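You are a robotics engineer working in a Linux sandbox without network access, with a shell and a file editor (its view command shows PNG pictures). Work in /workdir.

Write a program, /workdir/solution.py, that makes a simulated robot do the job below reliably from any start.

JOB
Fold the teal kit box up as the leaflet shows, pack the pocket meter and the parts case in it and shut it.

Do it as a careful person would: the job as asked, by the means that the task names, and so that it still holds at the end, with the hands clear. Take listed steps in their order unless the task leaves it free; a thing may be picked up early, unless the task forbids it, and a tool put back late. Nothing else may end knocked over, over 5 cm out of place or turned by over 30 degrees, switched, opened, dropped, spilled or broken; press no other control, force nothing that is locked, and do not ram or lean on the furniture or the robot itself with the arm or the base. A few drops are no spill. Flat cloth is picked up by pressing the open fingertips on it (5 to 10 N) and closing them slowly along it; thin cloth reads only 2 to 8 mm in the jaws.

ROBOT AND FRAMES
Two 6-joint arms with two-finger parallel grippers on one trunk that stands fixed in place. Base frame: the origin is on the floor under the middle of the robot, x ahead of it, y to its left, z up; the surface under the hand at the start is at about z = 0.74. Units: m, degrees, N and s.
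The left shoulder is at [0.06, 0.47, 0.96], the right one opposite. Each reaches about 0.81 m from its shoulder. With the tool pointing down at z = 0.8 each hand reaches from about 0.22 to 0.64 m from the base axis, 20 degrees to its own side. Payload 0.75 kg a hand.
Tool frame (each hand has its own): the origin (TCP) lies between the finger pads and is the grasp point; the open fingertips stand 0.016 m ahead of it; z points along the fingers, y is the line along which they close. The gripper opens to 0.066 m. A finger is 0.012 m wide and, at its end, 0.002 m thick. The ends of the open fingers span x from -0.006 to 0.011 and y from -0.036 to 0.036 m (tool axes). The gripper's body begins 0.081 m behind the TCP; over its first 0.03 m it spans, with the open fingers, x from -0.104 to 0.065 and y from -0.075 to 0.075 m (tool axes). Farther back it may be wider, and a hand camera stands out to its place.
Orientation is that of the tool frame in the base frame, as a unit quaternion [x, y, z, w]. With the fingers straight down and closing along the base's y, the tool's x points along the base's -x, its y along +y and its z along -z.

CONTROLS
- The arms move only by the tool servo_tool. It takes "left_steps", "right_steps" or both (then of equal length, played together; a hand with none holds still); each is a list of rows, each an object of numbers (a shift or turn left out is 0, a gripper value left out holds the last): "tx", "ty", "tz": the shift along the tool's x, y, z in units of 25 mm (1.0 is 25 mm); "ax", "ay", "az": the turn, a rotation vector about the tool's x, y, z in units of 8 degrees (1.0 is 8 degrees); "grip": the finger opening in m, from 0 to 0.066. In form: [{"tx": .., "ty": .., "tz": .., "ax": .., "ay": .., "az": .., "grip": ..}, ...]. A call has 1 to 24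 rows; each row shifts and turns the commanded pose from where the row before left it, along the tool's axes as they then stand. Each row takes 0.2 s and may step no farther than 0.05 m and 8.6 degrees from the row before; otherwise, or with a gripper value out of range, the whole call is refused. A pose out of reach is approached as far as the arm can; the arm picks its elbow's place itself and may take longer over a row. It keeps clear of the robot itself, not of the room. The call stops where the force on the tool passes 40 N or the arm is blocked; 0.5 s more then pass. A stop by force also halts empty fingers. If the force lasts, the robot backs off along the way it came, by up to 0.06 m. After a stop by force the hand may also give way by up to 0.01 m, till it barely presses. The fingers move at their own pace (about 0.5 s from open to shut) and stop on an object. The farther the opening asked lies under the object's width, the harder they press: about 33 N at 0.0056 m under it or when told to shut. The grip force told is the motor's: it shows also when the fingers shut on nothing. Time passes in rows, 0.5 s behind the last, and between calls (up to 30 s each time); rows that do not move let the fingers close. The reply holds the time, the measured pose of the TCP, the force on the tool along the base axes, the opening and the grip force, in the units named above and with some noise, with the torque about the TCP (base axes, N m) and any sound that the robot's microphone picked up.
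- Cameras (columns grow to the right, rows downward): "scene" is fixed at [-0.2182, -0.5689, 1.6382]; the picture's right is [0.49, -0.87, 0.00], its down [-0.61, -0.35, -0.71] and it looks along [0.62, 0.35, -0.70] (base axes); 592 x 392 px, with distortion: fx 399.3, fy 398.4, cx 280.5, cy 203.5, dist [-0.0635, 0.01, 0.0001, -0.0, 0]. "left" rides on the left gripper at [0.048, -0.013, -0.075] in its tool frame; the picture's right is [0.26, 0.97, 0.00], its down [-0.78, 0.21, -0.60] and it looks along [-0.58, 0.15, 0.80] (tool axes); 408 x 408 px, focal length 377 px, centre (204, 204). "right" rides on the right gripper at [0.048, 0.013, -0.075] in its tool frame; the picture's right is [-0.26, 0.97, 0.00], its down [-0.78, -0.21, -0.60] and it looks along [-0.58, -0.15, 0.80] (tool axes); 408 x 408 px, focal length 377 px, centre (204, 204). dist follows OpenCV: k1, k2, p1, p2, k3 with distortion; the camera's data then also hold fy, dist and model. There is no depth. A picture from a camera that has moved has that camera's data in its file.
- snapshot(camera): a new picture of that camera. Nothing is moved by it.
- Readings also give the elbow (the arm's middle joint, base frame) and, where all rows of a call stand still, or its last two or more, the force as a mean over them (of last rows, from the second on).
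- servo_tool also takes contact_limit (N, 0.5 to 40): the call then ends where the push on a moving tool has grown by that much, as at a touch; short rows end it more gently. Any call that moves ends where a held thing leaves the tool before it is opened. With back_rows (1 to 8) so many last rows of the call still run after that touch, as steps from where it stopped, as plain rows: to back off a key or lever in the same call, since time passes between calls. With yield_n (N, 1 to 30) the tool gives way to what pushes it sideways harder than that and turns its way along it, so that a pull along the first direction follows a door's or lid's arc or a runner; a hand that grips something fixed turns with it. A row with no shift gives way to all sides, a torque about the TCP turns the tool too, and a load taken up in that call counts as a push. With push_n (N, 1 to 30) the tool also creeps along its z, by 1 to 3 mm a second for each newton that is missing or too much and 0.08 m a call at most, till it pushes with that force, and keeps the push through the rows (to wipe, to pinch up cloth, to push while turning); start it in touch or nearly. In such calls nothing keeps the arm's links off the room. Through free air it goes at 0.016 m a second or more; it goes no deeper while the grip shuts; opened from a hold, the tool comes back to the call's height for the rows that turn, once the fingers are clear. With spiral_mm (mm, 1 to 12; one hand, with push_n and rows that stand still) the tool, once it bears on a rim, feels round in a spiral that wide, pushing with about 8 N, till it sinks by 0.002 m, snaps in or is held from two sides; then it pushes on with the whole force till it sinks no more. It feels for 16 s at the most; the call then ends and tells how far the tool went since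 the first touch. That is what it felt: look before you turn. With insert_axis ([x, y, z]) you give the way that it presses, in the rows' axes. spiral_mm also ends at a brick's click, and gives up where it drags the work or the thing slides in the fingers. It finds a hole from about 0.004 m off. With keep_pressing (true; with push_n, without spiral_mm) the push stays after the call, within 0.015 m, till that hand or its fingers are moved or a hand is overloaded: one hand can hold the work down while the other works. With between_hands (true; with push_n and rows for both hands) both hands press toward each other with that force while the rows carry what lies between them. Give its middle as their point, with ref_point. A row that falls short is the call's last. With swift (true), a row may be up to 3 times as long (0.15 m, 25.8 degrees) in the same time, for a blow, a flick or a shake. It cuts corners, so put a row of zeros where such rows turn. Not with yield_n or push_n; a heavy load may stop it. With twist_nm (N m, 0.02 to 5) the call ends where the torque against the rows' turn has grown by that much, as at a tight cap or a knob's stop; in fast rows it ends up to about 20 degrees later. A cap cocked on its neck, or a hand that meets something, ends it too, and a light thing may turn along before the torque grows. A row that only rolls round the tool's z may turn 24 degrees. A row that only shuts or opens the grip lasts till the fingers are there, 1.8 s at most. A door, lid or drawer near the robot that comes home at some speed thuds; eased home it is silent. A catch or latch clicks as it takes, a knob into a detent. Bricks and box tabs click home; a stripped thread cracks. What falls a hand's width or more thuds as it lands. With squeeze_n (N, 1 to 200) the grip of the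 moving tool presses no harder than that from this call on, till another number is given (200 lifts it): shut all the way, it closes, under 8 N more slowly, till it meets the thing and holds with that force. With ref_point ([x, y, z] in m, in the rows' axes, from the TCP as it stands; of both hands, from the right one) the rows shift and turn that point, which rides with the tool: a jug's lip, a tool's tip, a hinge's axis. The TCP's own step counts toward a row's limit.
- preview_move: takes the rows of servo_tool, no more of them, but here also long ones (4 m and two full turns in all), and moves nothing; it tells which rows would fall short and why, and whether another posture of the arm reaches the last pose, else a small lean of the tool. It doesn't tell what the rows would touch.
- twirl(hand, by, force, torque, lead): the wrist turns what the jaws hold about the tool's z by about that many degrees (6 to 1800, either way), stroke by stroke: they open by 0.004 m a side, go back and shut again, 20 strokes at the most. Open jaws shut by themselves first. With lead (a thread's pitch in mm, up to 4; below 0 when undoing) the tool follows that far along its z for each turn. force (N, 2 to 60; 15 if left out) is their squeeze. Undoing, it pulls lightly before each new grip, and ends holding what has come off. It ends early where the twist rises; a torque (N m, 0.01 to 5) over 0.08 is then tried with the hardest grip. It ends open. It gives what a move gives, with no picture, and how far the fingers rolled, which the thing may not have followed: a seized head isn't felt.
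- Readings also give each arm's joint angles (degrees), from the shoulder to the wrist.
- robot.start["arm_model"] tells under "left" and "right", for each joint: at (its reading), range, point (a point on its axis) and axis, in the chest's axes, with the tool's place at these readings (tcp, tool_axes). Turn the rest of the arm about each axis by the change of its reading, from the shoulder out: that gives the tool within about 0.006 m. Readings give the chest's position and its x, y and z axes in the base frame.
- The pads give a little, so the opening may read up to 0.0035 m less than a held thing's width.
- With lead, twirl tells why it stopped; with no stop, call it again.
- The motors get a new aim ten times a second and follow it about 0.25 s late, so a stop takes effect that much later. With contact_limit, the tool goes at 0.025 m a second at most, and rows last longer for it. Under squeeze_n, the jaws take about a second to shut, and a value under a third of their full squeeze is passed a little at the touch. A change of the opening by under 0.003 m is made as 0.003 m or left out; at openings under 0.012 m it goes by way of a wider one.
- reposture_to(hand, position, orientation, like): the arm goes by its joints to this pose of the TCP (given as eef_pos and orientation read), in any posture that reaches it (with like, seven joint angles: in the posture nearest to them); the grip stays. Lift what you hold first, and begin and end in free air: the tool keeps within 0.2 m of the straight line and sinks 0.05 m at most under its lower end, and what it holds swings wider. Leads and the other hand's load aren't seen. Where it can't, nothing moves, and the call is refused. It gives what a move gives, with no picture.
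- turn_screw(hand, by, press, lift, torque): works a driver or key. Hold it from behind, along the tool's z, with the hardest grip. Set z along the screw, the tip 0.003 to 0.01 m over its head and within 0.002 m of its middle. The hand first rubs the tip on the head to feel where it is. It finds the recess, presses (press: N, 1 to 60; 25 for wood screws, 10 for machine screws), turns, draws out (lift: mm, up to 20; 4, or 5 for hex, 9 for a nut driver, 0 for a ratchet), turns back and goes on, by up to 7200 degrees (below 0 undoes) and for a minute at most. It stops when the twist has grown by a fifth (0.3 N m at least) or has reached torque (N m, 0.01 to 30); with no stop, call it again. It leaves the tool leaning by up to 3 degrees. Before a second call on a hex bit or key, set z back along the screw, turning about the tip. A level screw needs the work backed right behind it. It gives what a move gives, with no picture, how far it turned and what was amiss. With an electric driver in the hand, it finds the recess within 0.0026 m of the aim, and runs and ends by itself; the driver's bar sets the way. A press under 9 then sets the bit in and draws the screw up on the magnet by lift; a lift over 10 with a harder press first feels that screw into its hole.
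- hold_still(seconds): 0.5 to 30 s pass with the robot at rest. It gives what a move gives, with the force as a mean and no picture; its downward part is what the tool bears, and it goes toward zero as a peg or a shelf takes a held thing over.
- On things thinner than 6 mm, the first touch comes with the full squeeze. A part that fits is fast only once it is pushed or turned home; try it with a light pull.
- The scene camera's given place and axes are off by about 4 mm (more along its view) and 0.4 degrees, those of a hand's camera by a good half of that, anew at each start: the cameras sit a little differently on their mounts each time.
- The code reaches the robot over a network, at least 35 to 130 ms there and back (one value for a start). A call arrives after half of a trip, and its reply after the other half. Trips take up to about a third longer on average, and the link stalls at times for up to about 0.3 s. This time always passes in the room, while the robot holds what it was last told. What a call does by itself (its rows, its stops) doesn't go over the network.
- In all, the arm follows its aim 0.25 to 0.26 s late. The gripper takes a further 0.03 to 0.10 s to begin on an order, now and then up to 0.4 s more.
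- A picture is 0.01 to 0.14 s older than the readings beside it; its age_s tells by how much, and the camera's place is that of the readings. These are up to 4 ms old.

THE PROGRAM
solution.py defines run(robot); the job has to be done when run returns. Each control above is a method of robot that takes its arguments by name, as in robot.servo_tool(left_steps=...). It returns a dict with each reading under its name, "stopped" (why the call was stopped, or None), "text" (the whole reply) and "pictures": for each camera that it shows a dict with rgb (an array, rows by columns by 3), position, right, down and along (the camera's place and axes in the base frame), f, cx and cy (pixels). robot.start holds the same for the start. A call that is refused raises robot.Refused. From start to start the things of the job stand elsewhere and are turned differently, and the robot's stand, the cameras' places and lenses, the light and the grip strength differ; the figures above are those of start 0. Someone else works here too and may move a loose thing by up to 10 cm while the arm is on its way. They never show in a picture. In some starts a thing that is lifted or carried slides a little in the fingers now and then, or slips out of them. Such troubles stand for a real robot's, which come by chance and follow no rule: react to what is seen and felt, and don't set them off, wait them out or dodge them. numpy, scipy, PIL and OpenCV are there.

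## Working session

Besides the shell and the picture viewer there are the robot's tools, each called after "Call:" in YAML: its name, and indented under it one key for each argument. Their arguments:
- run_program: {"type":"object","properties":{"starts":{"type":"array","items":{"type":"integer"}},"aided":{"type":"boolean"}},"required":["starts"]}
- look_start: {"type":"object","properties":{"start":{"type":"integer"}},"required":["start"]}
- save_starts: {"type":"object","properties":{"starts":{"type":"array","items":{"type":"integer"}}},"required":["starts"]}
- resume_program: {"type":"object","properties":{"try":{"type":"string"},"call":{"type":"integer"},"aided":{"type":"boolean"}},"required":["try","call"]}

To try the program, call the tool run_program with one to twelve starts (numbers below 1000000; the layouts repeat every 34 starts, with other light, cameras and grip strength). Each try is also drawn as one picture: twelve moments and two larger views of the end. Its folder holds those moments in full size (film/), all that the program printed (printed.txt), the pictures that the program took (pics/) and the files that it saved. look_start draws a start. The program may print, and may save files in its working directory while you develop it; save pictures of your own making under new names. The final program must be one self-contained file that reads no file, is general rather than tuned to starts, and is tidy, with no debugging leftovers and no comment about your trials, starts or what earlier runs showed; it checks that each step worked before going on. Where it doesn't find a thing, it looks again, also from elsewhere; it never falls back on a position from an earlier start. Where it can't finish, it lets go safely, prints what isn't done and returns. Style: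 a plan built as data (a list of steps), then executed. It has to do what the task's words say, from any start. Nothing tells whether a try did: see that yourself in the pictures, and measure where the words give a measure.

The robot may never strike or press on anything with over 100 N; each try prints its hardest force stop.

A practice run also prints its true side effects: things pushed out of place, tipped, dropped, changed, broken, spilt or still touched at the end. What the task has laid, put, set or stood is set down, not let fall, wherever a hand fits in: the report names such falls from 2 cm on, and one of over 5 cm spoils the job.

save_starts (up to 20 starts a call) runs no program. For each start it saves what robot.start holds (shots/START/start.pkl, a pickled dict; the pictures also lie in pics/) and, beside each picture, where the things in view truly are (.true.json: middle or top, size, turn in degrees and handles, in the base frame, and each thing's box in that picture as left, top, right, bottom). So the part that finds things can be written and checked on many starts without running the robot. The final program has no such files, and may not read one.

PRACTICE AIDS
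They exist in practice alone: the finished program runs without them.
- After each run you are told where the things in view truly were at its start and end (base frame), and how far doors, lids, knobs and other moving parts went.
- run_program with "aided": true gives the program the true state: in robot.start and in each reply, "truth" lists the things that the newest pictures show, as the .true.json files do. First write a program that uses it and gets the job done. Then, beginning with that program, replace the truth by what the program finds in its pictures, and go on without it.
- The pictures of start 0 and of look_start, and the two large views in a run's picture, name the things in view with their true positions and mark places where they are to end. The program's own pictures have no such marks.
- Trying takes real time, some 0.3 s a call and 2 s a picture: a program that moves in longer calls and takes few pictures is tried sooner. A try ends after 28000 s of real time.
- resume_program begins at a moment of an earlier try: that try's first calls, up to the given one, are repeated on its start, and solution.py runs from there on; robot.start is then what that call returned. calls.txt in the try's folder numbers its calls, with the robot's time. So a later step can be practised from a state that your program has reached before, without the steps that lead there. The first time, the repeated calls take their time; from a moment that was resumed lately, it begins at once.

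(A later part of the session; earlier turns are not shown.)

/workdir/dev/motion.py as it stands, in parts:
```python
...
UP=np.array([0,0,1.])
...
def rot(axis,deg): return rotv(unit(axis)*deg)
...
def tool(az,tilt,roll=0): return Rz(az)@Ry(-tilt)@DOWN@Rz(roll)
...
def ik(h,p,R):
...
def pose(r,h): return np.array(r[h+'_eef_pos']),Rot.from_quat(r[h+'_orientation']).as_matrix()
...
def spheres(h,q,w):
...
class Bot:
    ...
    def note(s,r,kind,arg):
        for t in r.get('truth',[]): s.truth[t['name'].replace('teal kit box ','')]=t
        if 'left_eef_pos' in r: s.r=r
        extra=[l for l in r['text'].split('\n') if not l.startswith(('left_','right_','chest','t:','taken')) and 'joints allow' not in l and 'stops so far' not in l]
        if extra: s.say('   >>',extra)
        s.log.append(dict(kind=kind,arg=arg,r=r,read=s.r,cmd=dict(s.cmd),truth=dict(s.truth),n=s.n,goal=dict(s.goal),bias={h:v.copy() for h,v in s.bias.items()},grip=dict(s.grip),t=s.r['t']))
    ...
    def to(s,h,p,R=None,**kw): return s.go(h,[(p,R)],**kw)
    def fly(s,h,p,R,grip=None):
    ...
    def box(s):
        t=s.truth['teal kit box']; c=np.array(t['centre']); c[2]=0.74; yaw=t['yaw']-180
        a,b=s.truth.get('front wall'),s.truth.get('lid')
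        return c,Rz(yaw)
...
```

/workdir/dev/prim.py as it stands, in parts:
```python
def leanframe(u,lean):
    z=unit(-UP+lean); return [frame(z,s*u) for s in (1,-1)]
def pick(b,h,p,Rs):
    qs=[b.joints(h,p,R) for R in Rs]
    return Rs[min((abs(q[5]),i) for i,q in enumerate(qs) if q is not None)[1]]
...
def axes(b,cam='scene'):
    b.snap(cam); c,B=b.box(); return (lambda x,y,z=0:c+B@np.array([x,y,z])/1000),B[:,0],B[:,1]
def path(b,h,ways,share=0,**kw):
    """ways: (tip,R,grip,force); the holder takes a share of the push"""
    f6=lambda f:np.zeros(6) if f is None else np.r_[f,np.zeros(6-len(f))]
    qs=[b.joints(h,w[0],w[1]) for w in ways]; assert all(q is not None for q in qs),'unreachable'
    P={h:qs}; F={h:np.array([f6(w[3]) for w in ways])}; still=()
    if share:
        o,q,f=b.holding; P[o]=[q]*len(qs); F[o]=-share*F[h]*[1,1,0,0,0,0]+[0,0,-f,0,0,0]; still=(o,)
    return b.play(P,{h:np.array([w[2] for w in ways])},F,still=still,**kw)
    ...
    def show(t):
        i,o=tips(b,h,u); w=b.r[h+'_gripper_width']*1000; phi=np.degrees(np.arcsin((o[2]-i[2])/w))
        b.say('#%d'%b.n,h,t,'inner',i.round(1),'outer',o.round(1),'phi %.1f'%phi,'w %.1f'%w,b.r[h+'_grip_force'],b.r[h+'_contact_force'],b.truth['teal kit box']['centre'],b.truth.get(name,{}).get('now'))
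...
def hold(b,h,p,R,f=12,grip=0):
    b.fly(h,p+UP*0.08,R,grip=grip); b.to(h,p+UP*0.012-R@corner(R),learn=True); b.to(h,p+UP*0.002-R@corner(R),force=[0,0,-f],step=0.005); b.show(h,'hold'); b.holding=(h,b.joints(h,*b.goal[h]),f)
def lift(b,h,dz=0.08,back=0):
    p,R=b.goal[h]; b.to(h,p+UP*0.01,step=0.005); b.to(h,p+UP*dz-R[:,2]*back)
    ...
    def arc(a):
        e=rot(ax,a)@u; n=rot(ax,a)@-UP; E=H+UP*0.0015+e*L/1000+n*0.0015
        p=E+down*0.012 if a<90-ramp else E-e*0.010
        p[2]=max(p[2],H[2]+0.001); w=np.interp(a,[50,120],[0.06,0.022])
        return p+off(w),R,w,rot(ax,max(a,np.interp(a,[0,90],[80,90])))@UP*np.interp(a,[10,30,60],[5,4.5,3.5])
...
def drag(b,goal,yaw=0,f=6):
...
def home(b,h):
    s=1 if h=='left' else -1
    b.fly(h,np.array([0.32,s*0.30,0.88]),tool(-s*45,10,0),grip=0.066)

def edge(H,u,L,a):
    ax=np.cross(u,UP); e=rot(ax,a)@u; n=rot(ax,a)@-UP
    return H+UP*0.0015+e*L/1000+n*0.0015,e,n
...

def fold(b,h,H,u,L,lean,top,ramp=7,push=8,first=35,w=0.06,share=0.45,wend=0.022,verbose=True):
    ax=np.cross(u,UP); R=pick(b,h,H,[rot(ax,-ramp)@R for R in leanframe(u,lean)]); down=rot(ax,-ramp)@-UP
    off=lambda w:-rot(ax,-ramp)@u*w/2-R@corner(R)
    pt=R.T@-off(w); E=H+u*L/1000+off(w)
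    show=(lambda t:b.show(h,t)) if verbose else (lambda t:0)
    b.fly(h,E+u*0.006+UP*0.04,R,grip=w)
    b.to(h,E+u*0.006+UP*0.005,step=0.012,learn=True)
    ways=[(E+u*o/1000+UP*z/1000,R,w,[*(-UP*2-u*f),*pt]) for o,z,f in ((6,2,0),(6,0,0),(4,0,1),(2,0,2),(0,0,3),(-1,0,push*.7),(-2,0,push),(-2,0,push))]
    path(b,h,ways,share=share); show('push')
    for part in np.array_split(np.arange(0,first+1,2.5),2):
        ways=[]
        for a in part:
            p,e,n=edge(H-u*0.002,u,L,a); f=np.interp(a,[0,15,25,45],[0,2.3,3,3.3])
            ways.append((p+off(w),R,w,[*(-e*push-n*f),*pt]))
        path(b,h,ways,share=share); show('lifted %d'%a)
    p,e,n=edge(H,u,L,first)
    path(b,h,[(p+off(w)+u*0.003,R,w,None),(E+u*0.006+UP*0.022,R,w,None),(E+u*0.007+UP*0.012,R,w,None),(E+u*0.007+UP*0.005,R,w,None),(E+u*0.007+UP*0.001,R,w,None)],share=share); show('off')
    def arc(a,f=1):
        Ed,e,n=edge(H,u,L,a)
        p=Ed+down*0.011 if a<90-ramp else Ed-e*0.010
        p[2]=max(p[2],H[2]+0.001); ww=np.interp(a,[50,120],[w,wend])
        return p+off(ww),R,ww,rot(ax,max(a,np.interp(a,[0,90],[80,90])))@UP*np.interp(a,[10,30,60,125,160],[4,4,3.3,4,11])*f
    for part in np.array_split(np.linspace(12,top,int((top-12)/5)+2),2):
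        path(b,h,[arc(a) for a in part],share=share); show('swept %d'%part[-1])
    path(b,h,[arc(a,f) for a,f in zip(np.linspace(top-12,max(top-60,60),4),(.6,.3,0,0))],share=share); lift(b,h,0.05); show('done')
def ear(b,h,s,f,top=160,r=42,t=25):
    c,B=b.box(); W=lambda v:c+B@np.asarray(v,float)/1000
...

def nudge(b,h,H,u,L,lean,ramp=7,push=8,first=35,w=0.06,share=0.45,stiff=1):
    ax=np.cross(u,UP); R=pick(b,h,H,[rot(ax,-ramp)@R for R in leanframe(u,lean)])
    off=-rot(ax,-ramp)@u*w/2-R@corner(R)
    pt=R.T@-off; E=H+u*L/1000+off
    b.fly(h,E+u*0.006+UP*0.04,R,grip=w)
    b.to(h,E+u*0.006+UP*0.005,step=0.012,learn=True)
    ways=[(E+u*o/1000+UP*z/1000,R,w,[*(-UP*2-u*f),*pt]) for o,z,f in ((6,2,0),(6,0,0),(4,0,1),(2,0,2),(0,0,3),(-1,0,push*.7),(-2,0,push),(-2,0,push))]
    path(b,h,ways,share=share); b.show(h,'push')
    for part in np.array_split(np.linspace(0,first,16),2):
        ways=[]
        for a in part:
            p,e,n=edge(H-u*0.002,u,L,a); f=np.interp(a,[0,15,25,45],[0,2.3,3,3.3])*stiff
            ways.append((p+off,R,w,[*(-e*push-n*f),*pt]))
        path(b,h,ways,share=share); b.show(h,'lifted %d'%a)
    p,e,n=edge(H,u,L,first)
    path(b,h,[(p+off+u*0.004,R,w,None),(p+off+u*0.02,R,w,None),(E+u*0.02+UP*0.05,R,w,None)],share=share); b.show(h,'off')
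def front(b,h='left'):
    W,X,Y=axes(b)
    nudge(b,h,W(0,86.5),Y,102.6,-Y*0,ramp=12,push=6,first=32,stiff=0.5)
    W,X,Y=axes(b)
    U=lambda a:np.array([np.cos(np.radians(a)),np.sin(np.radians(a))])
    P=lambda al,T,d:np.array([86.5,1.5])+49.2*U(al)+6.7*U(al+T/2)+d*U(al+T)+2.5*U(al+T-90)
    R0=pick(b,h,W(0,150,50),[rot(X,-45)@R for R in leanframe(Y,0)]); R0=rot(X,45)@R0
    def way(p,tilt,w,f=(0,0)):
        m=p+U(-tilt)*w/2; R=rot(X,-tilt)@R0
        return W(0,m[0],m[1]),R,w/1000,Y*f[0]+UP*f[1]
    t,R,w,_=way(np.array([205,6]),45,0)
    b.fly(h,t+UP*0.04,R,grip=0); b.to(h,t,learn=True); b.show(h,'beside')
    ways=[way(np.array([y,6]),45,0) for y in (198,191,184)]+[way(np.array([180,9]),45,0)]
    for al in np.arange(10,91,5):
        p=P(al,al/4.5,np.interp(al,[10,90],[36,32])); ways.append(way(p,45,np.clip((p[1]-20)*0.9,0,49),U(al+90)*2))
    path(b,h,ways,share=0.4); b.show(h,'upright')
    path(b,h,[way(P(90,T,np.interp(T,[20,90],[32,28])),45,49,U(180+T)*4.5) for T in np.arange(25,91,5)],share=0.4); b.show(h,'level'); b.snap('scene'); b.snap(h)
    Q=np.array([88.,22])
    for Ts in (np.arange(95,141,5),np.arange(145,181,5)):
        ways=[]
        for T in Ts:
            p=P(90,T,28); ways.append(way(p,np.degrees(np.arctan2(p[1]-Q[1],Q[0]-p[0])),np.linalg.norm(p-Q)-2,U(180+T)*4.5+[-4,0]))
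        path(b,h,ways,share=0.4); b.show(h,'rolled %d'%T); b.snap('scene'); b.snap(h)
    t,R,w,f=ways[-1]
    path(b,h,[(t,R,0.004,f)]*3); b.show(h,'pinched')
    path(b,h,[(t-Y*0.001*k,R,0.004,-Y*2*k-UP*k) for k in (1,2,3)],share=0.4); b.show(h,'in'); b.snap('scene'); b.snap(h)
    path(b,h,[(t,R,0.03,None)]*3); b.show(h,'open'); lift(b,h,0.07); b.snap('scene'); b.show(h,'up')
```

```bash
cd /workdir; ./o | cut -c1-200 | grep -v 'beside\|hold'; tail -3 runs/035*/printed.txt
```

```text
== /workdir/runs/035_start0
#26 push l tip [-107.5 10.2 6.8] err [-0.6 -2.1 1.3] 1.6d F [-12.4 -0.6 1.7] w62.0 | box [0.396, 0.046, 0.741] 179.0 0 
#27 lifted 17 l tip [-106.1 11.8 17.2] err [0.9 -1.5 -3.1] 1.0d F [-15.9 1.2 -12.9] w62.0 | box [0.398, 0.045, 0.741] 179.0 0 rs=13
#28 lifted 35 l tip [-99.9 10.2 33.8] err [2.2 -1.3 -0.0] 1.6d F [-16.0 4.7 -7.4] w62.0 | box [0.399, 0.045, 0.741] 178.0 0 rs=34
#29 off l tip [-119.0 9.9 7.4] err [0.1 -1.3 0.9] 0.2d F [-5.7 6.9 6.0] w60.1 | box [0.399, 0.045, 0.741] 178.0 0 rs=11
#30 swept 86 l tip [-73.4 10.1 47.9] err [3.7 -1.8 3.4] 1.0d F [-11.8 7.4 -3.6] w41.0 | box [0.399, 0.045, 0.741] 178.0 0 rs=86
#31 swept 160 l tip [-42.7 11.4 27.7] err [3.4 -1.0 8.3] 1.0d F [-14.3 11.1 21.6] w23.0 | box [0.399, 0.045, 0.741] 178.0 0 rbe=-28 rfe=-28 rs=148
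#34 done l tip [-70.9 10.0 96.4] err [0.5 -2.0 2.5] 0.4d F [-1.0 2.2 -8.3] w33.1 | box [0.399, 0.045, 0.741] 178.0 0 rbe=-14 rfe=-14 rs=75
#44 dragged l tip [-5.8 108.2 4.6] err [-3.2 1.4 0.3] 0.8d F [12.9 -6.6 -0.4] w65.9 | box [0.363, 0.039, 0.742] 180.0 0 rbe=-14 rfe=-14 rs=74
#44 dragged r tip [-6.8 -198.6 3.6] err [-4.2 -3.8 -0.7] 1.0d F [12.6 7.5 -2.5] w65.9 | box [0.363, 0.039, 0.742] 180.0 0 rbe=-14 rfe=-14 rs=74
#57 push l tip [101.9 12.3 7.7] err [-1.9 1.9 2.2] 1.2d F [10.6 3.5 -1.7] w62.4 | box [0.362, 0.04, 0.741] -180.0 0 ls=4 rbe=-14 rfe=-14 rs=74
#58 lifted 17 l tip [99.2 11.7 22.4] err [-4.0 4.1 2.1] 1.7d F [26.7 -10.7 -7.1] w61.6 | box [0.361, 0.041, 0.741] -179.0 0 ls=22 rbe=-14 rfe=-14 rs=74
#59 lifted 35 l tip [67.7 0.1 27.2] err [-29.3 -7.5 -6.6] 4.5d F [18.7 -16.1 -6.0] w60.1 | box [0.361, 0.041, 0.741] -179.0 0 ls=5 rbe=-14 rfe=-14 rs=74
#60 off l tip [113.5 6.8 6.0] err [-0.5 -0.6 -0.5] 0.2d F [-16.5 14.3 5.4] w60.1 | box [0.361, 0.041, 0.741] -179.0 0 ls=5 rbe=-14 rfe=-14 rs=74
#61 swept 86 l tip [68.0 6.4 46.2] err [-4.0 -1.7 1.7] 1.0d F [16.6 -11.2 -6.4] w41.0 | box [0.361, 0.041, 0.741] -179.0 0 ls=87 rbe=-14 rfe=-14 rs=74
#62 swept 160 l tip [36.9 7.2 26.9] err [-4.0 -1.4 7.5] 1.0d F [10.5 -5.2 23.1] w21.8 | box [0.361, 0.041, 0.741] -179.0 0 lbe=-26 lfe=-26 ls=147 rbe=-14 rfe=-14 rs=74
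#65 done l tip [67.5 6.3 95.6] err [1.2 -1.9 1.7] 0.6d F [-0.8 0.0 -7.5] w32.4 | box [0.361, 0.041, 0.741] -179.0 0 lbe=-12 lfe=-12 ls=75 rbe=-14 rfe=-14 rs=74
   plate near 2
#77 ear 50 r tip [-64.1 -112.2 32.1] err [1.5 5.6 1.3] 1.2d F [-9.7 -13.0 3.1] w0.0 | box [0.361, 0.04, 0.741] -179.0 0 lbe=-12 lfe=-12 ls=75 rbe=53 rfe=-14 rs=86
#78 ear 100 r tip [-53.9 -77.8 39.0] err [-0.9 5.6 1.1] 1.2d F [-7.4 -15.2 2.2] w0.0 | box [0.361, 0.04, 0.741] -179.0 0 lbe=-12 lfe=-12 ls=75 rbe=110 rfe=-14 rs=84
   hands near -2
#79 ear 150 r tip [-78.2 -46.4 33.4] err [-5.5 3.1 -0.9] 0.7d F [-6.7 -16.8 3.7] w0.0 | box [0.361, 0.04, 0.741] -179.0 0 lbe=-12 lfe=-12 ls=75 rbe=166 rfe=-14 rs=72
   hands near -2
#81 up r tip [-51.6 -80.5 91.9] err [0.8 1.4 1.9] 0.5d F [-0.9 -2.1 -9.1] w0.0 | box [0.361, 0.04, 0.741] -179.0 0 lbe=-12 lfe=-12 ls=75 rbe=84 rfe=-14 rs=72
#85 ear 50 r tip [62.7 -112.6 34.4] err [-2.6 5.2 3.8] 0.5d F [15.9 13.3 -6.1] w0.0 | box [0.361, 0.04, 0.741] -179.0 0 lbe=53 lfe=-12 ls=86 rbe=84 rfe=-14 rs=72
#86 ear 100 r tip [52.8 -78.8 38.2] err [0.1 4.6 0.6] 0.8d F [-12.3 -16.2 2.3] w0.0 | box [0.361, 0.04, 0.741] -179.0 0 lbe=108 lfe=-12 ls=85 rbe=84 rfe=-14 rs=72
   hands near 10
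#87 ear 150 r tip [76.5 -49.3 34.8] err [4.1 0.1 0.6] 0.9d F [-17.3 -18.7 2.3] w0.0 | box [0.361, 0.04, 0.741] -179.0 0 lbe=156 lfe=-12 ls=70 rbe=84 rfe=-14 rs=72
#89 up r tip [54.2 -81.9 93.1] err [2.1 -0.0 3.1] 0.8d F [-1.5 -1.9 -8.8] w0.0 | box [0.361, 0.04, 0.741] -179.0 0 lbe=79 lfe=-12 ls=69 rbe=84 rfe=-14 rs=72
   plate near -7
   plate near 8
   >> ['stopped in row 3 (left hand): the force on the tool passed its limit at 44 N (the readings are from after the stop); the commanded pose is now the measured one']
#99 ear 40 l tip [-116.4 127.8 24.3] err [0.0 0.0 0.0] 0.0d F [6.4 -8.0 -5.6] w0.0 | box [0.364, 0.038, 0.741] -180.0 0 lbe=79 lfe=-12 ls=70 rbe=84 rs=75
#100 ear 90 l tip [-63.4 90.5 38.9] err [-4.5 -1.8 0.6] 0.7d F [-7.3 12.2 2.6] w0.0 | box [0.364, 0.038, 0.741] -180.0 0 lbe=79 lfe=-12 ls=70 rbe=84 rfe=92 rs=81
   hands near 4
#101 ear 140 l tip [-79.2 55.9 36.0] err [-7.0 0.5 -1.1] 0.3d F [-5.7 12.6 3.3] w0.0 | box [0.364, 0.038, 0.741] -180.0 0 lbe=79 lfe=-12 ls=70 rbe=84 rfe=151 rs=69
   hands near 5
#103 up l tip [-61.1 89.5 93.6] err [-2.2 0.1 3.6] 0.7d F [0.2 2.0 -9.6] w0.0 | box [0.364, 0.039, 0.741] -180.0 0 lbe=79 lfe=-12 ls=70 rbe=84 rfe=77 rs=67
#108 ear 40 l tip [71.1 117.5 31.7] err [-3.1 -4.6 1.2] 0.5d F [14.5 -8.6 -6.8] w0.0 | box [0.364, 0.039, 0.741] -180.0 0 lbe=79 lfe=35 ls=90 rbe=84 rfe=77 rs=67
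#109 ear 90 l tip [54.4 86.6 38.5] err [-1.5 -4.7 -1.1] 0.6d F [-9.8 11.9 3.2] w0.0 | box [0.364, 0.039, 0.741] -180.0 0 lbe=79 lfe=96 ls=88 rbe=84 rfe=77 rs=67
   hands near 9
#110 ear 140 l tip [70.7 53.1 35.7] err [0.9 -1.5 -2.1] 0.9d F [-12.2 13.2 3.0] w0.0 | box [0.364, 0.039, 0.741] -180.0 0 lbe=79 lfe=145 ls=65 rbe=84 rfe=77 rs=67
#112 up l tip [56.6 89.3 90.1] err [0.7 0.0 0.1] 0.3d F [-0.9 1.8 -8.2] w0.0 | box [0.364, 0.039, 0.741] -180.0 0 lbe=79 lfe=73 ls=65 rbe=84 rfe=77 rs=67
#124 push l tip [0.4 158.2 6.8] err [0.4 0.5 0.5] 0.6d F [-1.8 12.4 4.7] w62.0 | box [0.364, 0.039, 0.741] -180.0 0 lbe=79 lfe=73 ls=65 rbe=84 rfe=77 rs=67
#125 lifted 14 l tip [1.0 153.8 33.3] err [1.0 -0.9 0.5] 0.5d F [-3.6 12.2 -7.8] w61.2 | box [0.364, 0.039, 0.741] -180.0 0 fw=6 iw=9 lbe=79 lfe=73 ls=65 rbe=84 rfe=77 rs=67 wt=10
#126 lifted 32 l tip [1.3 137.8 63.5] err [1.3 -5.1 2.6] 1.2d F [-0.6 6.9 -8.0] w60.8 | box [0.364, 0.039, 0.741] -180.0 0 fw=20 iw=14 lbe=79 lfe=73 ls=65 rbe=84 rfe=77 rs=67 wt=17
#127 off l tip [0.0 178.3 57.1] err [0.0 -1.4 0.8] 0.4d F [11.0 -7.9 -5.0] w60.1 | box [0.364, 0.039, 0.741] -180.0 0 fw=4 lbe=79 lfe=73 ls=65 rbe=84 rfe=77 rs=67 wt=2
   tight fly -11
#131 upright l tip [-2.1 91.7 72.4] err [-1.1 -4.4 1.5] 0.9d F [-8.3 8.0 5.2] w48.0 | box [0.365, 0.037, 0.741] 180.0 0 fw=4 iw=1 lbe=79 lfe=73 ls=65 rbe=84 rfe=77 rs=67 wt=4
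#132 level l tip [-3.4 75.3 33.9] err [-2.4 2.3 -6.8] 0.8d F [-9.1 6.3 6.3] w48.0 | box [0.365, 0.037, 0.741] 180.0 0 fw=4 iw=1 lbe=79 lfe=73 ls=65 rbe=84 rfe=77 rs=67 wt=4
#135 rolled 140 l tip [-2.7 76.2 24.1] err [-1.7 1.0 -3.9] 0.4d F [-9.5 10.5 4.6] w28.1 | box [0.365, 0.037, 0.741] 180.0 0 fw=4 iw=1 lbe=79 lfe=73 ls=65 rbe=84 rfe=77 rs=67 wt=4
   hands near -2
#138 rolled 180 l tip [-0.1 85.3 21.2] err [0.9 1.7 -1.2] 0.7d F [-9.5 12.4 2.6] w8.6 | box [0.365, 0.037, 0.741] 180.0 0 fw=4 iw=1 lbe=79 lfe=73 ls=65 rbe=84 rfe=77 rs=67 wt=4
   hands near 0
#141 pinched l tip [-1.6 84.6 20.6] err [-0.6 1.0 -1.8] 0.4d F [6.7 -8.2 -2.8] w4.7 | box [0.365, 0.037, 0.741] 180.0 0 fw=4 iw=1 lbe=79 lfe=73 ls=65 rbe=84 rfe=77 rs=67 wt=4
   hands near -5
#142 in l tip [-5.7 69.7 21.7] err [-4.7 -10.9 -0.8] 1.5d F [-8.5 10.6 4.1] w4.7 | box [0.365, 0.037, 0.741] 180.0 0 fw=4 iw=1 lbe=79 lfe=73 ls=65 rbe=84 rfe=77 rs=67 wt=4
   hands near -1
#145 open l tip [-0.9 82.3 19.2] err [0.1 -0.3 -3.2] 0.3d F [6.7 -6.9 -5.2] w29.6 | box [0.365, 0.038, 0.741] 180.0 0 fw=4 iw=1 lbe=79 lfe=73 ls=65 rbe=84 rfe=77 rs=67 wt=4
   hands near -3
   hands near -1
#148 up l tip [0.5 82.7 93.6] err [1.5 0.0 1.2] 0.4d F [-0.8 2.2 -8.0] w29.6 | box [0.365, 0.038, 0.741] 180.0 0 fw=4 iw=1 lbe=79 lfe=73 ls=65 rbe=84 rfe=77 rs=67 wt=4
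```

```bash
cd /workdir; grep -n -B3 -A3 'stopped in row' runs/035_start0/out.txt | cut -c1-200; cat > /tmp/a.py <<'EOF'
import pickle
exec(open('dev/motion.py').read().split('class Bot')[0])
log=pickle.load(open('runs/035_start0/log.pkl','rb'))
for e in log:
    if e['n'] in(97,98,99) and e['kind']=='servo':
        r=e['r']; print(e['n'],r['left_eef_pos'],r['left_contact_force'],r['right_contact_force'],r['left_joint angles'])
        S=spheres('left',ik('left',*pose(r,'left')),0); g=np.hypot(np.maximum(S[:,0]-0.18,0),np.maximum(S[:,2]-0.835,0))-S[:,3]; i=g.argmin(); print(i,S[i],g[i])
EOF
python3 /tmp/a.py; grep -n "" runs/035_start0/calls.txt | sed -n '118,125p'
```

```text
37-   plate near -7
38-#98 beside l tip [-120.5 126.2 29.6] err [0.4 0.9 5.6] 0.3d F [-5.5 2.9 21.5] w0.0 | box [0.361, 0.04, 0.741] -179.0 0 lbe=79 lfe=-12 ls=70 rbe=84 rfe=-14 rs=71
39-   plate near 8
40:   >> ['stopped in row 3 (left hand): the force on the tool passed its limit at 44 N (the readings are from after the stop); the commanded pose is now the measured one']
41-#99 ear 40 l tip [-116.4 127.8 24.3] err [0.0 0.0 0.0] 0.0d F [6.4 -8.0 -5.6] w0.0 | box [0.364, 0.038, 0.741] -180.0 0 lbe=79 lfe=-12 ls=70 rbe=84 rs=75
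42-#100 ear 90 l tip [-63.4 90.5 38.9] err [-4.5 -1.8 0.6] 0.7d F [-7.3 12.2 2.6] w0.0 | box [0.364, 0.038, 0.741] -180.0 0 lbe=79 lfe=-12 ls=70 rbe=84 rfe=92 rs=81
43-   hands near 4
97 [0.237, 0.1646, 0.8385] [-4.8, 10.2, 4.0] [1.6, -0.9, 9.8] [61.4, 7.2, 0.0, 129.7, -5.5, 28.5, 12.5]
5 [0.2193 0.1762 0.8621 0.009 ] 0.03873874808513037
98 [0.2376, 0.1652, 0.7848] [-5.5, 2.8, 21.5] [1.7, 0.3, 10.9] [61.0, 16.2, 0.0, 131.8, -7.4, 16.8, 14.6]
30 [0.1866 0.2116 0.849  0.018 ] -0.0024895241699831195
99 [0.2471, 0.1667, 0.7795] [6.4, -8.0, -5.6] [1.6, -0.4, 2.8] [59.1, 17.7, 0.0, 130.5, -4.4, 17.4, 8.8]
30 [0.1976 0.213  0.8449 0.018 ] 0.0021355302754882087
118:118 180.0 s servo_tool
119:119 181.4 s servo_tool
120:120 182.8 s servo_tool
121:121 182.8 s snapshot
122:122 185.4 s servo_tool
123:123 186.6 s servo_tool
124:124 188.7 s servo_tool
125:125 190.9 s servo_tool
```

```bash
cd /workdir; ./res 035 117; python3 - <<'EOF'
s=open('dev/prim.py').read()
s=s.replace("nudge(b,h,W(0,86.5),Y,102.6,-Y*0,ramp=12,push=6,first=32,stiff=0.5)","nudge(b,h,W(0,86.5),Y,102.6,-Y*0,ramp=12,push=6,first=45,stiff=0.5,curl=True)")
s=s.replace("share=0.45,stiff=1):","share=0.45,stiff=1,curl=False):")
s=s.replace("""            p,e,n=edge(H-u*0.002,u,L,a); f=np.interp(a,[0,15,25,45],[0,2.3,3,3.3])*stiff
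""","""            p,e,n=edge(H-u*0.002,u,L-curl*a*a/300,a); f=np.interp(a,[0,15,25,45],[0,2.3,3,3.3])*stiff
            if curl: e=rot(ax,a*0.5)@e; n=rot(ax,a*0.5)@n
""")
s=s.replace("way(np.array([205,6]),45,0)","way(np.array([205,3]),45,0)").replace("[way(np.array([y,6]),45,0) for y in (198,191,184)]+[way(np.array([180,9]),45,0)]","[way(np.array([y,2.5]),45,0) for y in (198,191,184)]+[way(np.array([180,5]),45,0)]")
open('dev/prim.py','w').write(s)
EOF
cat > dev/exp.py <<'EOF'
def body(b):
    W,X,Y=axes(b)
    hold(b,'right',W(0,-30),tool(88,40,0),18)
    front(b)
EOF
./mk
```

```text
/workdir/runs/035_start0 178.9 repost
```

Call:
resume_program:
  try: "035_start0"
  call: 117
  aided: true

```text
start 0: the program ran to its end; ended at 219 s after 32 calls; force stops 2, the hardest at 44 N; side effects: kit box is still touched; kit box inner is still touched; picture: runs/036_start0/film.png
truly, at the start (base frame, m): teal kit box middle [0.414, -0.004, 0.742], turned 169.0 degrees; pocket meter middle [0.435, 0.295, 0.748], turned 27.0 degrees; teal kit box inside top [0.413, -0.005, 0.743], turned 169.0 degrees; parts case middle [0.573, -0.283, 0.748], turned -154.0 degrees; teal kit box right front ear middle [0.326, 0.128, 0.742], turned to 0.0 degrees (shut 90.0, open 0.0); teal kit box wall top middle [0.44, 0.133, 0.742], turned to 0.0 degrees (shut 90.0, open 0.0); teal kit box inner wall middle [0.445, 0.16, 0.742], turned to 0.0 degrees (shut 90.0, open 0.0); teal kit box front wall middle [0.434, 0.106, 0.742], turned to 0.0 degrees (shut 90.0, open 0.0); teal kit box right side middle [0.304, 0.017, 0.742], turned to -0.0 degrees (shut 90.0, open 0.0); teal kit box left front ear middle [0.544, 0.086, 0.742], turned to 0.0 degrees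 (shut 90.0, open 0.0); teal kit box right back ear middle [0.284, -0.092, 0.742], turned to -0.0 degrees (shut 90.0, open 0.0); teal kit box left side middle [0.523, -0.025, 0.742], turned to -0.0 degrees (shut 90.0, open 0.0); parts holder middle [0.58, -0.86, 0.75], turned -90.0 degrees; teal kit box back wall middle [0.393, -0.113, 0.742], turned to -0.1 degrees (shut 90.0, open 0.0); orange pulley middle [0.351, 0.475, 0.762], turned 180.0 degrees; box leaflet middle [0.68, 0.042, 0.873], turned -101.0 degrees
truly, at the end (base frame, m): teal kit box middle [0.357, 0.043, 0.741], turned -179.0 degrees; pocket meter middle [0.435, 0.295, 0.748], turned 27.0 degrees; teal kit box inside top [0.357, 0.041, 0.743], turned -179.0 degrees; parts case middle [0.573, -0.283, 0.748], turned -154.0 degrees; teal kit box inner wall middle [0.355, 0.116, 0.815], turned to 2.1 degrees (shut 90.0, open 0.0); teal kit box wall top middle [0.355, 0.132, 0.793], turned to 39.8 degrees (shut 90.0, open 0.0); teal kit box back wall middle [0.359, -0.069, 0.741], turned to 0.0 degrees (shut 90.0, open 0.0); teal kit box front wall middle [0.355, 0.132, 0.766], turned to 84.4 degrees (shut 90.0, open 0.0); teal kit box right back ear middle [0.291, -0.045, 0.773], turned to 83.6 degrees (shut 90.0, open 0.0); teal kit box left front ear middle [0.421, 0.126, 0.774], turned to 91.2 degrees (shut 90.0, open 0.0); teal kit box left side middle [0.451, 0.044, 0.765], turned to 72.3 degrees (shut 90.0, open 0.0); teal kit box right front ear middle [0.289, 0.124, 0.774], turned to 91.1 degrees (shut 90.0, open 0.0); teal kit box right side middle [0.263, 0.041, 0.765], turned to 72.3 degrees (shut 90.0, open 0.0); teal kit box lid middle [0.361, -0.175, 0.741], turned to -0.0 degrees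 (shut 90.0, open 0.0); teal kit box left lid wing middle [0.462, -0.176, 0.742], turned to 0.1 degrees (shut 90.0, open 0.0); teal kit box right lid wing middle [0.26, -0.18, 0.742], turned to 0.2 degrees (shut 90.0, open 0.0)
truly, parts that move: teal kit box right front ear turns from 90 (shut) to 0 (open) degrees: 0 at the start, -27.9 to 151.4 on the way, 91.1 at the end; teal kit box wall top turns from 90 (shut) to 0 (open) degrees: 0 at the start, -0.1 to 66.7 on the way, 39.8 at the end; teal kit box inner wall turns from 90 (shut) to 0 (open) degrees: 0 at the start, 0 to 13.6 on the way, 2.1 at the end; teal kit box front wall turns from 90 (shut) to 0 (open) degrees: 0 at the start, -0.1 to 103.4 on the way, 84.4 at the end; teal kit box right side turns from 90 (shut) to 0 (open) degrees: -0 at the start, -0 to 147.6 on the way, 72.3 at the end; teal kit box left front ear turns from 90 (shut) to 0 (open) degrees: 0 at the start, -26.3 to 151 on the way, 91.2 at the end; teal kit box right back ear turns from 90 (shut) to 0 (open) degrees: -0 at the start, -27.9 to 166 on the way, 83.6 at the end; teal kit box left side turns from 90 (shut) to 0 (open) degrees: -0 at the start, -0 to 147 on the way, 72.3 at the end
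```

```bash
cd /workdir; ./o | cut -c1-220; tail -3 runs/036*/printed.txt
```

```text
== /workdir/runs/036_start0
#121 hold r tip [-0.5 -28.9 4.4] err [-0.6 -2.7 -0.8] 1.6d F [-7.8 -11.6 27.8] w0.0 | box [0.364, 0.039, 0.741] -180.0 0 lbe=79 lfe=73 ls=65 rbe=84 rfe=77 rs=67
#125 push l tip [0.6 159.0 6.5] err [0.6 0.2 0.2] 0.7d F [6.4 6.2 7.3] w61.6 | box [0.364, 0.039, 0.741] -180.0 0 lbe=79 lfe=73 ls=65 rbe=84 rfe=77 rs=67
#126 lifted 21 l tip [1.4 150.3 43.2] err [1.4 -0.8 0.7] 0.9d F [-2.2 10.8 -6.9] w61.2 | box [0.364, 0.039, 0.741] -180.0 0 fw=9 iw=12 lbe=79 lfe=73 ls=65 rbe=84 rfe=77 rs=67 wt=13
#127 lifted 45 l tip [-0.1 123.7 73.5] err [-0.1 -1.3 -0.9] 0.5d F [-5.7 10.4 -2.3] w60.5 | box [0.364, 0.039, 0.741] -180.0 0 fw=28 iw=14 lbe=79 lfe=73 ls=65 rbe=84 rfe=77 rs=67 wt=25
#128 off l tip [-0.3 181.1 55.7] err [-0.3 0.3 -0.5] 0.3d F [1.3 -1.7 6.1] w60.1 | box [0.364, 0.039, 0.741] -180.0 0 fw=7 lbe=79 lfe=73 ls=65 rbe=84 rfe=77 rs=67 wt=7
   tight fly -11
#131 beside l tip [1.4 205.7 3.7] err [1.4 0.7 0.7] 0.4d F [-8.0 2.7 7.4] w0.0 | box [0.364, 0.039, 0.741] -180.0 0 fw=7 lbe=79 lfe=73 ls=65 rbe=84 rfe=77 rs=67 wt=7
#132 upright l tip [-1.2 91.6 72.7] err [-0.2 -2.4 1.8] 0.9d F [-9.0 9.0 5.7] w49.9 | box [0.365, 0.039, 0.741] -180.0 0 fw=89 iw=5 lbe=79 lfe=93 ls=65 rbe=84 rfe=92 rs=67 wt=15
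#133 level l tip [-0.6 67.5 43.8] err [0.3 -3.6 3.2] 0.9d F [-8.7 4.1 13.7] w48.8 | box [0.365, 0.039, 0.741] -180.0 0 fw=100 iw=13 lbe=79 lfe=125 ls=68 rbe=84 rfe=125 rs=68 wt=42
#136 rolled 140 l tip [5.6 63.3 49.2] err [6.6 -10.0 21.3] 2.7d F [-11.3 12.9 26.2] w32.0 | box [0.365, 0.039, 0.741] -180.0 0 fw=102 iw=13 lbe=79 lfe=143 ls=70 rbe=84 rfe=142 rs=71 wt=53
#139 rolled 180 l tip [10.0 63.6 53.5] err [11.0 -18.1 31.1] 5.0d F [-8.4 6.5 25.4] w9.4 | box [0.365, 0.039, 0.741] -180.0 0 fw=103 iw=5 lbe=79 lfe=148 ls=71 rbe=84 rfe=148 rs=71 wt=61
#142 pinched l tip [9.9 63.5 53.4] err [10.9 -18.2 31.0] 4.9d F [8.8 -14.5 21.9] w5.1 | box [0.365, 0.039, 0.741] -180.0 0 fw=101 iw=3 lbe=79 lfe=149 ls=72 rbe=84 rfe=149 rs=72 wt=67
   >> ['stopped in row 3 (left hand): the force on the tool passed its limit at 40 N (the readings are from after the stop); the commanded pose is now the measured one']
#143 in l tip [10.4 62.0 53.1] err [0.0 0.0 0.0] 0.0d F [2.8 -2.6 5.2] w3.9 | box [0.365, 0.039, 0.741] -180.0 0 fw=102 iw=3 lbe=79 lfe=151 ls=73 rbe=84 rfe=151 rs=73 wt=66
#146 open l tip [11.8 66.6 53.2] err [12.8 -17.0 30.8] 5.0d F [7.5 -8.8 24.8] w30.8 | box [0.365, 0.037, 0.741] 180.0 0 fw=102 iw=6 lbe=79 lfe=150 ls=73 rbe=84 rfe=150 rs=73 wt=63
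#149 up l tip [8.1 79.2 90.7] err [-0.3 1.7 -1.7] 0.4d F [-0.6 1.7 -8.7] w30.0 | box [0.357, 0.043, 0.741] -179.0 0 fw=84 iw=2 lbe=78 lfe=91 ls=72 rbe=84 rfe=91 rs=72 wt=40
```

```bash
cd /workdir; ./res 031 18; python3 - <<'EOF'
s=open('dev/prim.py').read()
s=s.replace("np.interp(a,[10,30,60,125,160],[4,4,3.3,4,11])*f","np.interp(a,[10,30,60,125,150,175],[4,4,3.3,4,13,19])*f")
s=s.replace("ww=np.interp(a,[50,120],[w,wend])","ww=np.interp(a,[50,120,150],[w,wend,0.004])").replace("else Ed-e*0.010","else Ed-e*0.009")
s=s.replace("""    for part in np.array_split(np.linspace(12,top,int((top-12)/5)+2),2):
        path(b,h,[arc(a) for a in part],share=share); show('swept %d'%part[-1])
""","""    for part in np.array_split(np.linspace(12,top,int((top-12)/5)+2),2):
        path(b,h,[arc(a) for a in part],share=share); show('swept %d'%part[-1])
    if dwell: b.note(b.robot.hold_still(seconds=dwell),'x',None); b.n+=1; show('dwelt')
""").replace("wend=0.022,verbose=True","wend=0.022,verbose=True,dwell=0")
s=s.replace("for a,f in zip(np.linspace(top-12,max(top-60,60),4),(.6,.3,0,0))]","for a,f in zip(np.linspace(top-12,max(top*0.5+5,60),7),(.6,.3,0,0,0,0,0))]")
s+='''
def ear2(b,h,s,f,top=165,r=38):
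    c,B=b.box(); W=lambda x,y,z:c+B@np.array([s*x,f*y,z])/1000; X,Y=B[:,0],B[:,1]
    R0=pick(b,h,W(100,100,30),leanframe(X,-f*Y*0.25))
    def way(xo,xi,y,tilt,force=(0,0),z=30):
        R=rot(Y,-s*tilt)@R0; w=max(xo-xi,0)
        return W((xo+xi)/2,y,z-w/2*np.sin(np.radians(tilt))),R,min(w/1000,0.066),s*X*force[0]+f*Y*force[1]
    t,R,_,_=way(132,132,118,10)
    b.fly(h,t+UP*0.05,R,grip=0); b.to(h,t,learn=True); b.show(h,'beside')
    def at(ph):
        sn,cs=np.sin(np.radians(ph)),np.cos(np.radians(ph))
        xi=86.5-r*sn+np.interp(ph,[0,90,150,180],[7,0,-2,-3]); y=83.3+r*cs+np.interp(ph,[0,90,150,180],[0,9,6,0])
        xo=min(np.interp(ph,[0,120,160],[114,112,88]),xi+66)
        return way(max(xo,xi),xi,y,np.interp(ph,[90,160],[10,0]),np.array([-cs,-sn])*np.interp(ph,[120,160],[3,0]))
    for part in np.array_split(np.r_[-40,np.arange(-25,top+1,10)],2):
        path(b,h,[at(a) for a in part],share=0.4); b.show(h,'ear %d'%part[-1])
    t,R,w,_=at(top)
    path(b,h,[(t,R,w,None)]*2,share=0.4); b.show(h,'pinched')
    y=83.3-r+4
    path(b,h,[way(xo,xi,y,0,z=z) for xo,xi,z in ((92,70,32),(94,60,38),(95,55,48),(95,55,60),(95,55,80))],share=0.4); b.show(h,'up')
'''
open('dev/prim.py','w').write(s)
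EOF
cat > dev/exp.py <<'EOF'
def body(b):
    for s in (-1,1):
        W,X,Y=axes(b)
        if s>0:
            drag(b,np.array([0.358,0.04,0.74]),0); home(b,'left'); W,X,Y=axes(b)
        hold(b,'right',W(-s*25,-8),tool(85,45,0),20)
        W,X,Y=axes(b)
        fold(b,'left',W(s*86.5,15),s*X,48.9,-Y*0.4,175,dwell=20 if s>0 else 0)
        lift(b,'right',0.07)
    W,X,Y=axes(b); home(b,'left')
    for h,o,f in (('right','left',-1),('left','right',1)):
        home(b,h)
        hold(b,o,W(0,-45*f),tool(80*f,38,0),14)
        for s in (-1,1):
            W,X,Y=axes(b)
            ear2(b,h,s,f)
        lift(b,o,0.09)
    home(b,'left'); W,X,Y=axes(b)
    hold(b,'right',W(0,-30),tool(88,40,0),18)
    front(b)
EOF
./mk
```

```text
/workdir/runs/031_start0 24.5 snap
```

Call:
resume_program:
  try: "031_start0"
  call: 18
  aided: true

```text
start 0: the program ran to its end; ended at 251 s after 131 calls; force stops 7, the hardest at 40 N; side effects: kit box is still touched; picture: runs/037_start0/film.png
truly, at the start (base frame, m): teal kit box middle [0.414, -0.004, 0.742], turned 169.0 degrees; pocket meter middle [0.435, 0.295, 0.748], turned 27.0 degrees; teal kit box inside top [0.413, -0.005, 0.743], turned 169.0 degrees; parts case middle [0.573, -0.283, 0.748], turned -154.0 degrees; teal kit box right front ear middle [0.326, 0.128, 0.742], turned to 0.0 degrees (shut 90.0, open 0.0); teal kit box wall top middle [0.44, 0.133, 0.742], turned to 0.0 degrees (shut 90.0, open 0.0); teal kit box inner wall middle [0.445, 0.16, 0.742], turned to 0.0 degrees (shut 90.0, open 0.0); teal kit box front wall middle [0.434, 0.106, 0.742], turned to 0.0 degrees (shut 90.0, open 0.0); teal kit box right side middle [0.304, 0.017, 0.742], turned to -0.0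 degrees (shut 90.0, open 0.0); teal kit box left front ear middle [0.544, 0.086, 0.742], turned to 0.0 degrees (shut 90.0, open 0.0); teal kit box right back ear middle [0.284, -0.092, 0.742], turned to -0.0 degrees (shut 90.0, open 0.0); teal kit box left side middle [0.523, -0.025, 0.742], turned to -0.0 degrees (shut 90.0, open 0.0); parts holder middle [0.58, -0.86, 0.75], turned -90.0 degrees; teal kit box back wall middle [0.393, -0.113, 0.742], turned to -0.1 degrees (shut 90.0, open 0.0); orange pulley middle [0.351, 0.475, 0.762], turned 180.0 degrees; box leaflet middle [0.68, 0.042, 0.873], turned -101.0 degrees
truly, at the end (base frame, m): teal kit box middle [0.418, 0.017, 0.741], turned 177.0 degrees; pocket meter middle [0.439, 0.295, 0.748], turned 35.0 degrees; teal kit box inside top [0.418, 0.015, 0.743], turned 177.0 degrees; parts case middle [0.577, -0.297, 0.748], turned -148.0 degrees; teal kit box back wall middle [0.413, -0.094, 0.741], turned to 0.1 degrees (shut 90.0, open 0.0); teal kit box left side middle [0.514, 0.012, 0.764], turned to 66.6 degrees (shut 90.0, open 0.0); teal kit box right side middle [0.321, 0.022, 0.764], turned to 63.6 degrees (shut 90.0, open 0.0); teal kit box front wall middle [0.424, 0.128, 0.742], turned to 0.6 degrees (shut 90.0, open 0.0); teal kit box wall top middle [0.426, 0.156, 0.742], turned to -0.9 degrees (shut 90.0, open 0.0); teal kit box right back ear middle [0.314, -0.088, 0.763], turned to -3.7 degrees (shut 90.0, open 0.0); teal kit box inner wall middle [0.427, 0.183, 0.747], turned to 11.5 degrees (shut 90.0, open 0.0); teal kit box left front ear middle [0.523, 0.124, 0.763], turned to -5.9 degrees (shut 90.0, open 0.0); teal kit box lid middle [0.407, -0.2, 0.741], turned to -0.1 degrees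 (shut 90.0, open 0.0); teal kit box left lid wing middle [0.508, -0.208, 0.742], turned to 0.1 degrees (shut 90.0, open 0.0); teal kit box right lid wing middle [0.306, -0.198, 0.742], turned to 0.4 degrees (shut 90.0, open 0.0); box leaflet middle [0.68, 0.042, 0.873], turned -101.0 degrees
truly, parts that move: teal kit box right front ear turns from 90 (shut) to 0 (open) degrees: 0 at the start, -76 to 21.1 on the way, 4.5 at the end; teal kit box wall top turns from 90 (shut) to 0 (open) degrees: 0 at the start, -1.2 to 13.8 on the way, -0.9 at the end; teal kit box inner wall turns from 90 (shut) to 0 (open) degrees: 0 at the start, 0 to 34.3 on the way, 11.5 at the end; teal kit box front wall turns from 90 (shut) to 0 (open) degrees: 0 at the start, -12.9 to 3.3 on the way, 0.6 at the end; teal kit box right side turns from 90 (shut) to 0 (open) degrees: -0 at the start, -0 to 160.8 on the way, 63.6 at the end; teal kit box left front ear turns from 90 (shut) to 0 (open) degrees: 0 at the start, -19.9 to 0.5 on the way, -5.9 at the end; teal kit box right back ear turns from 90 (shut) to 0 (open) degrees: -0 at the start, -76 to 34 on the way, -3.7 at the end; teal kit box left side turns from 90 (shut) to 0 (open) degrees: -0 at the start, -0 to 143.1 on the way, 66.6 at the end
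```

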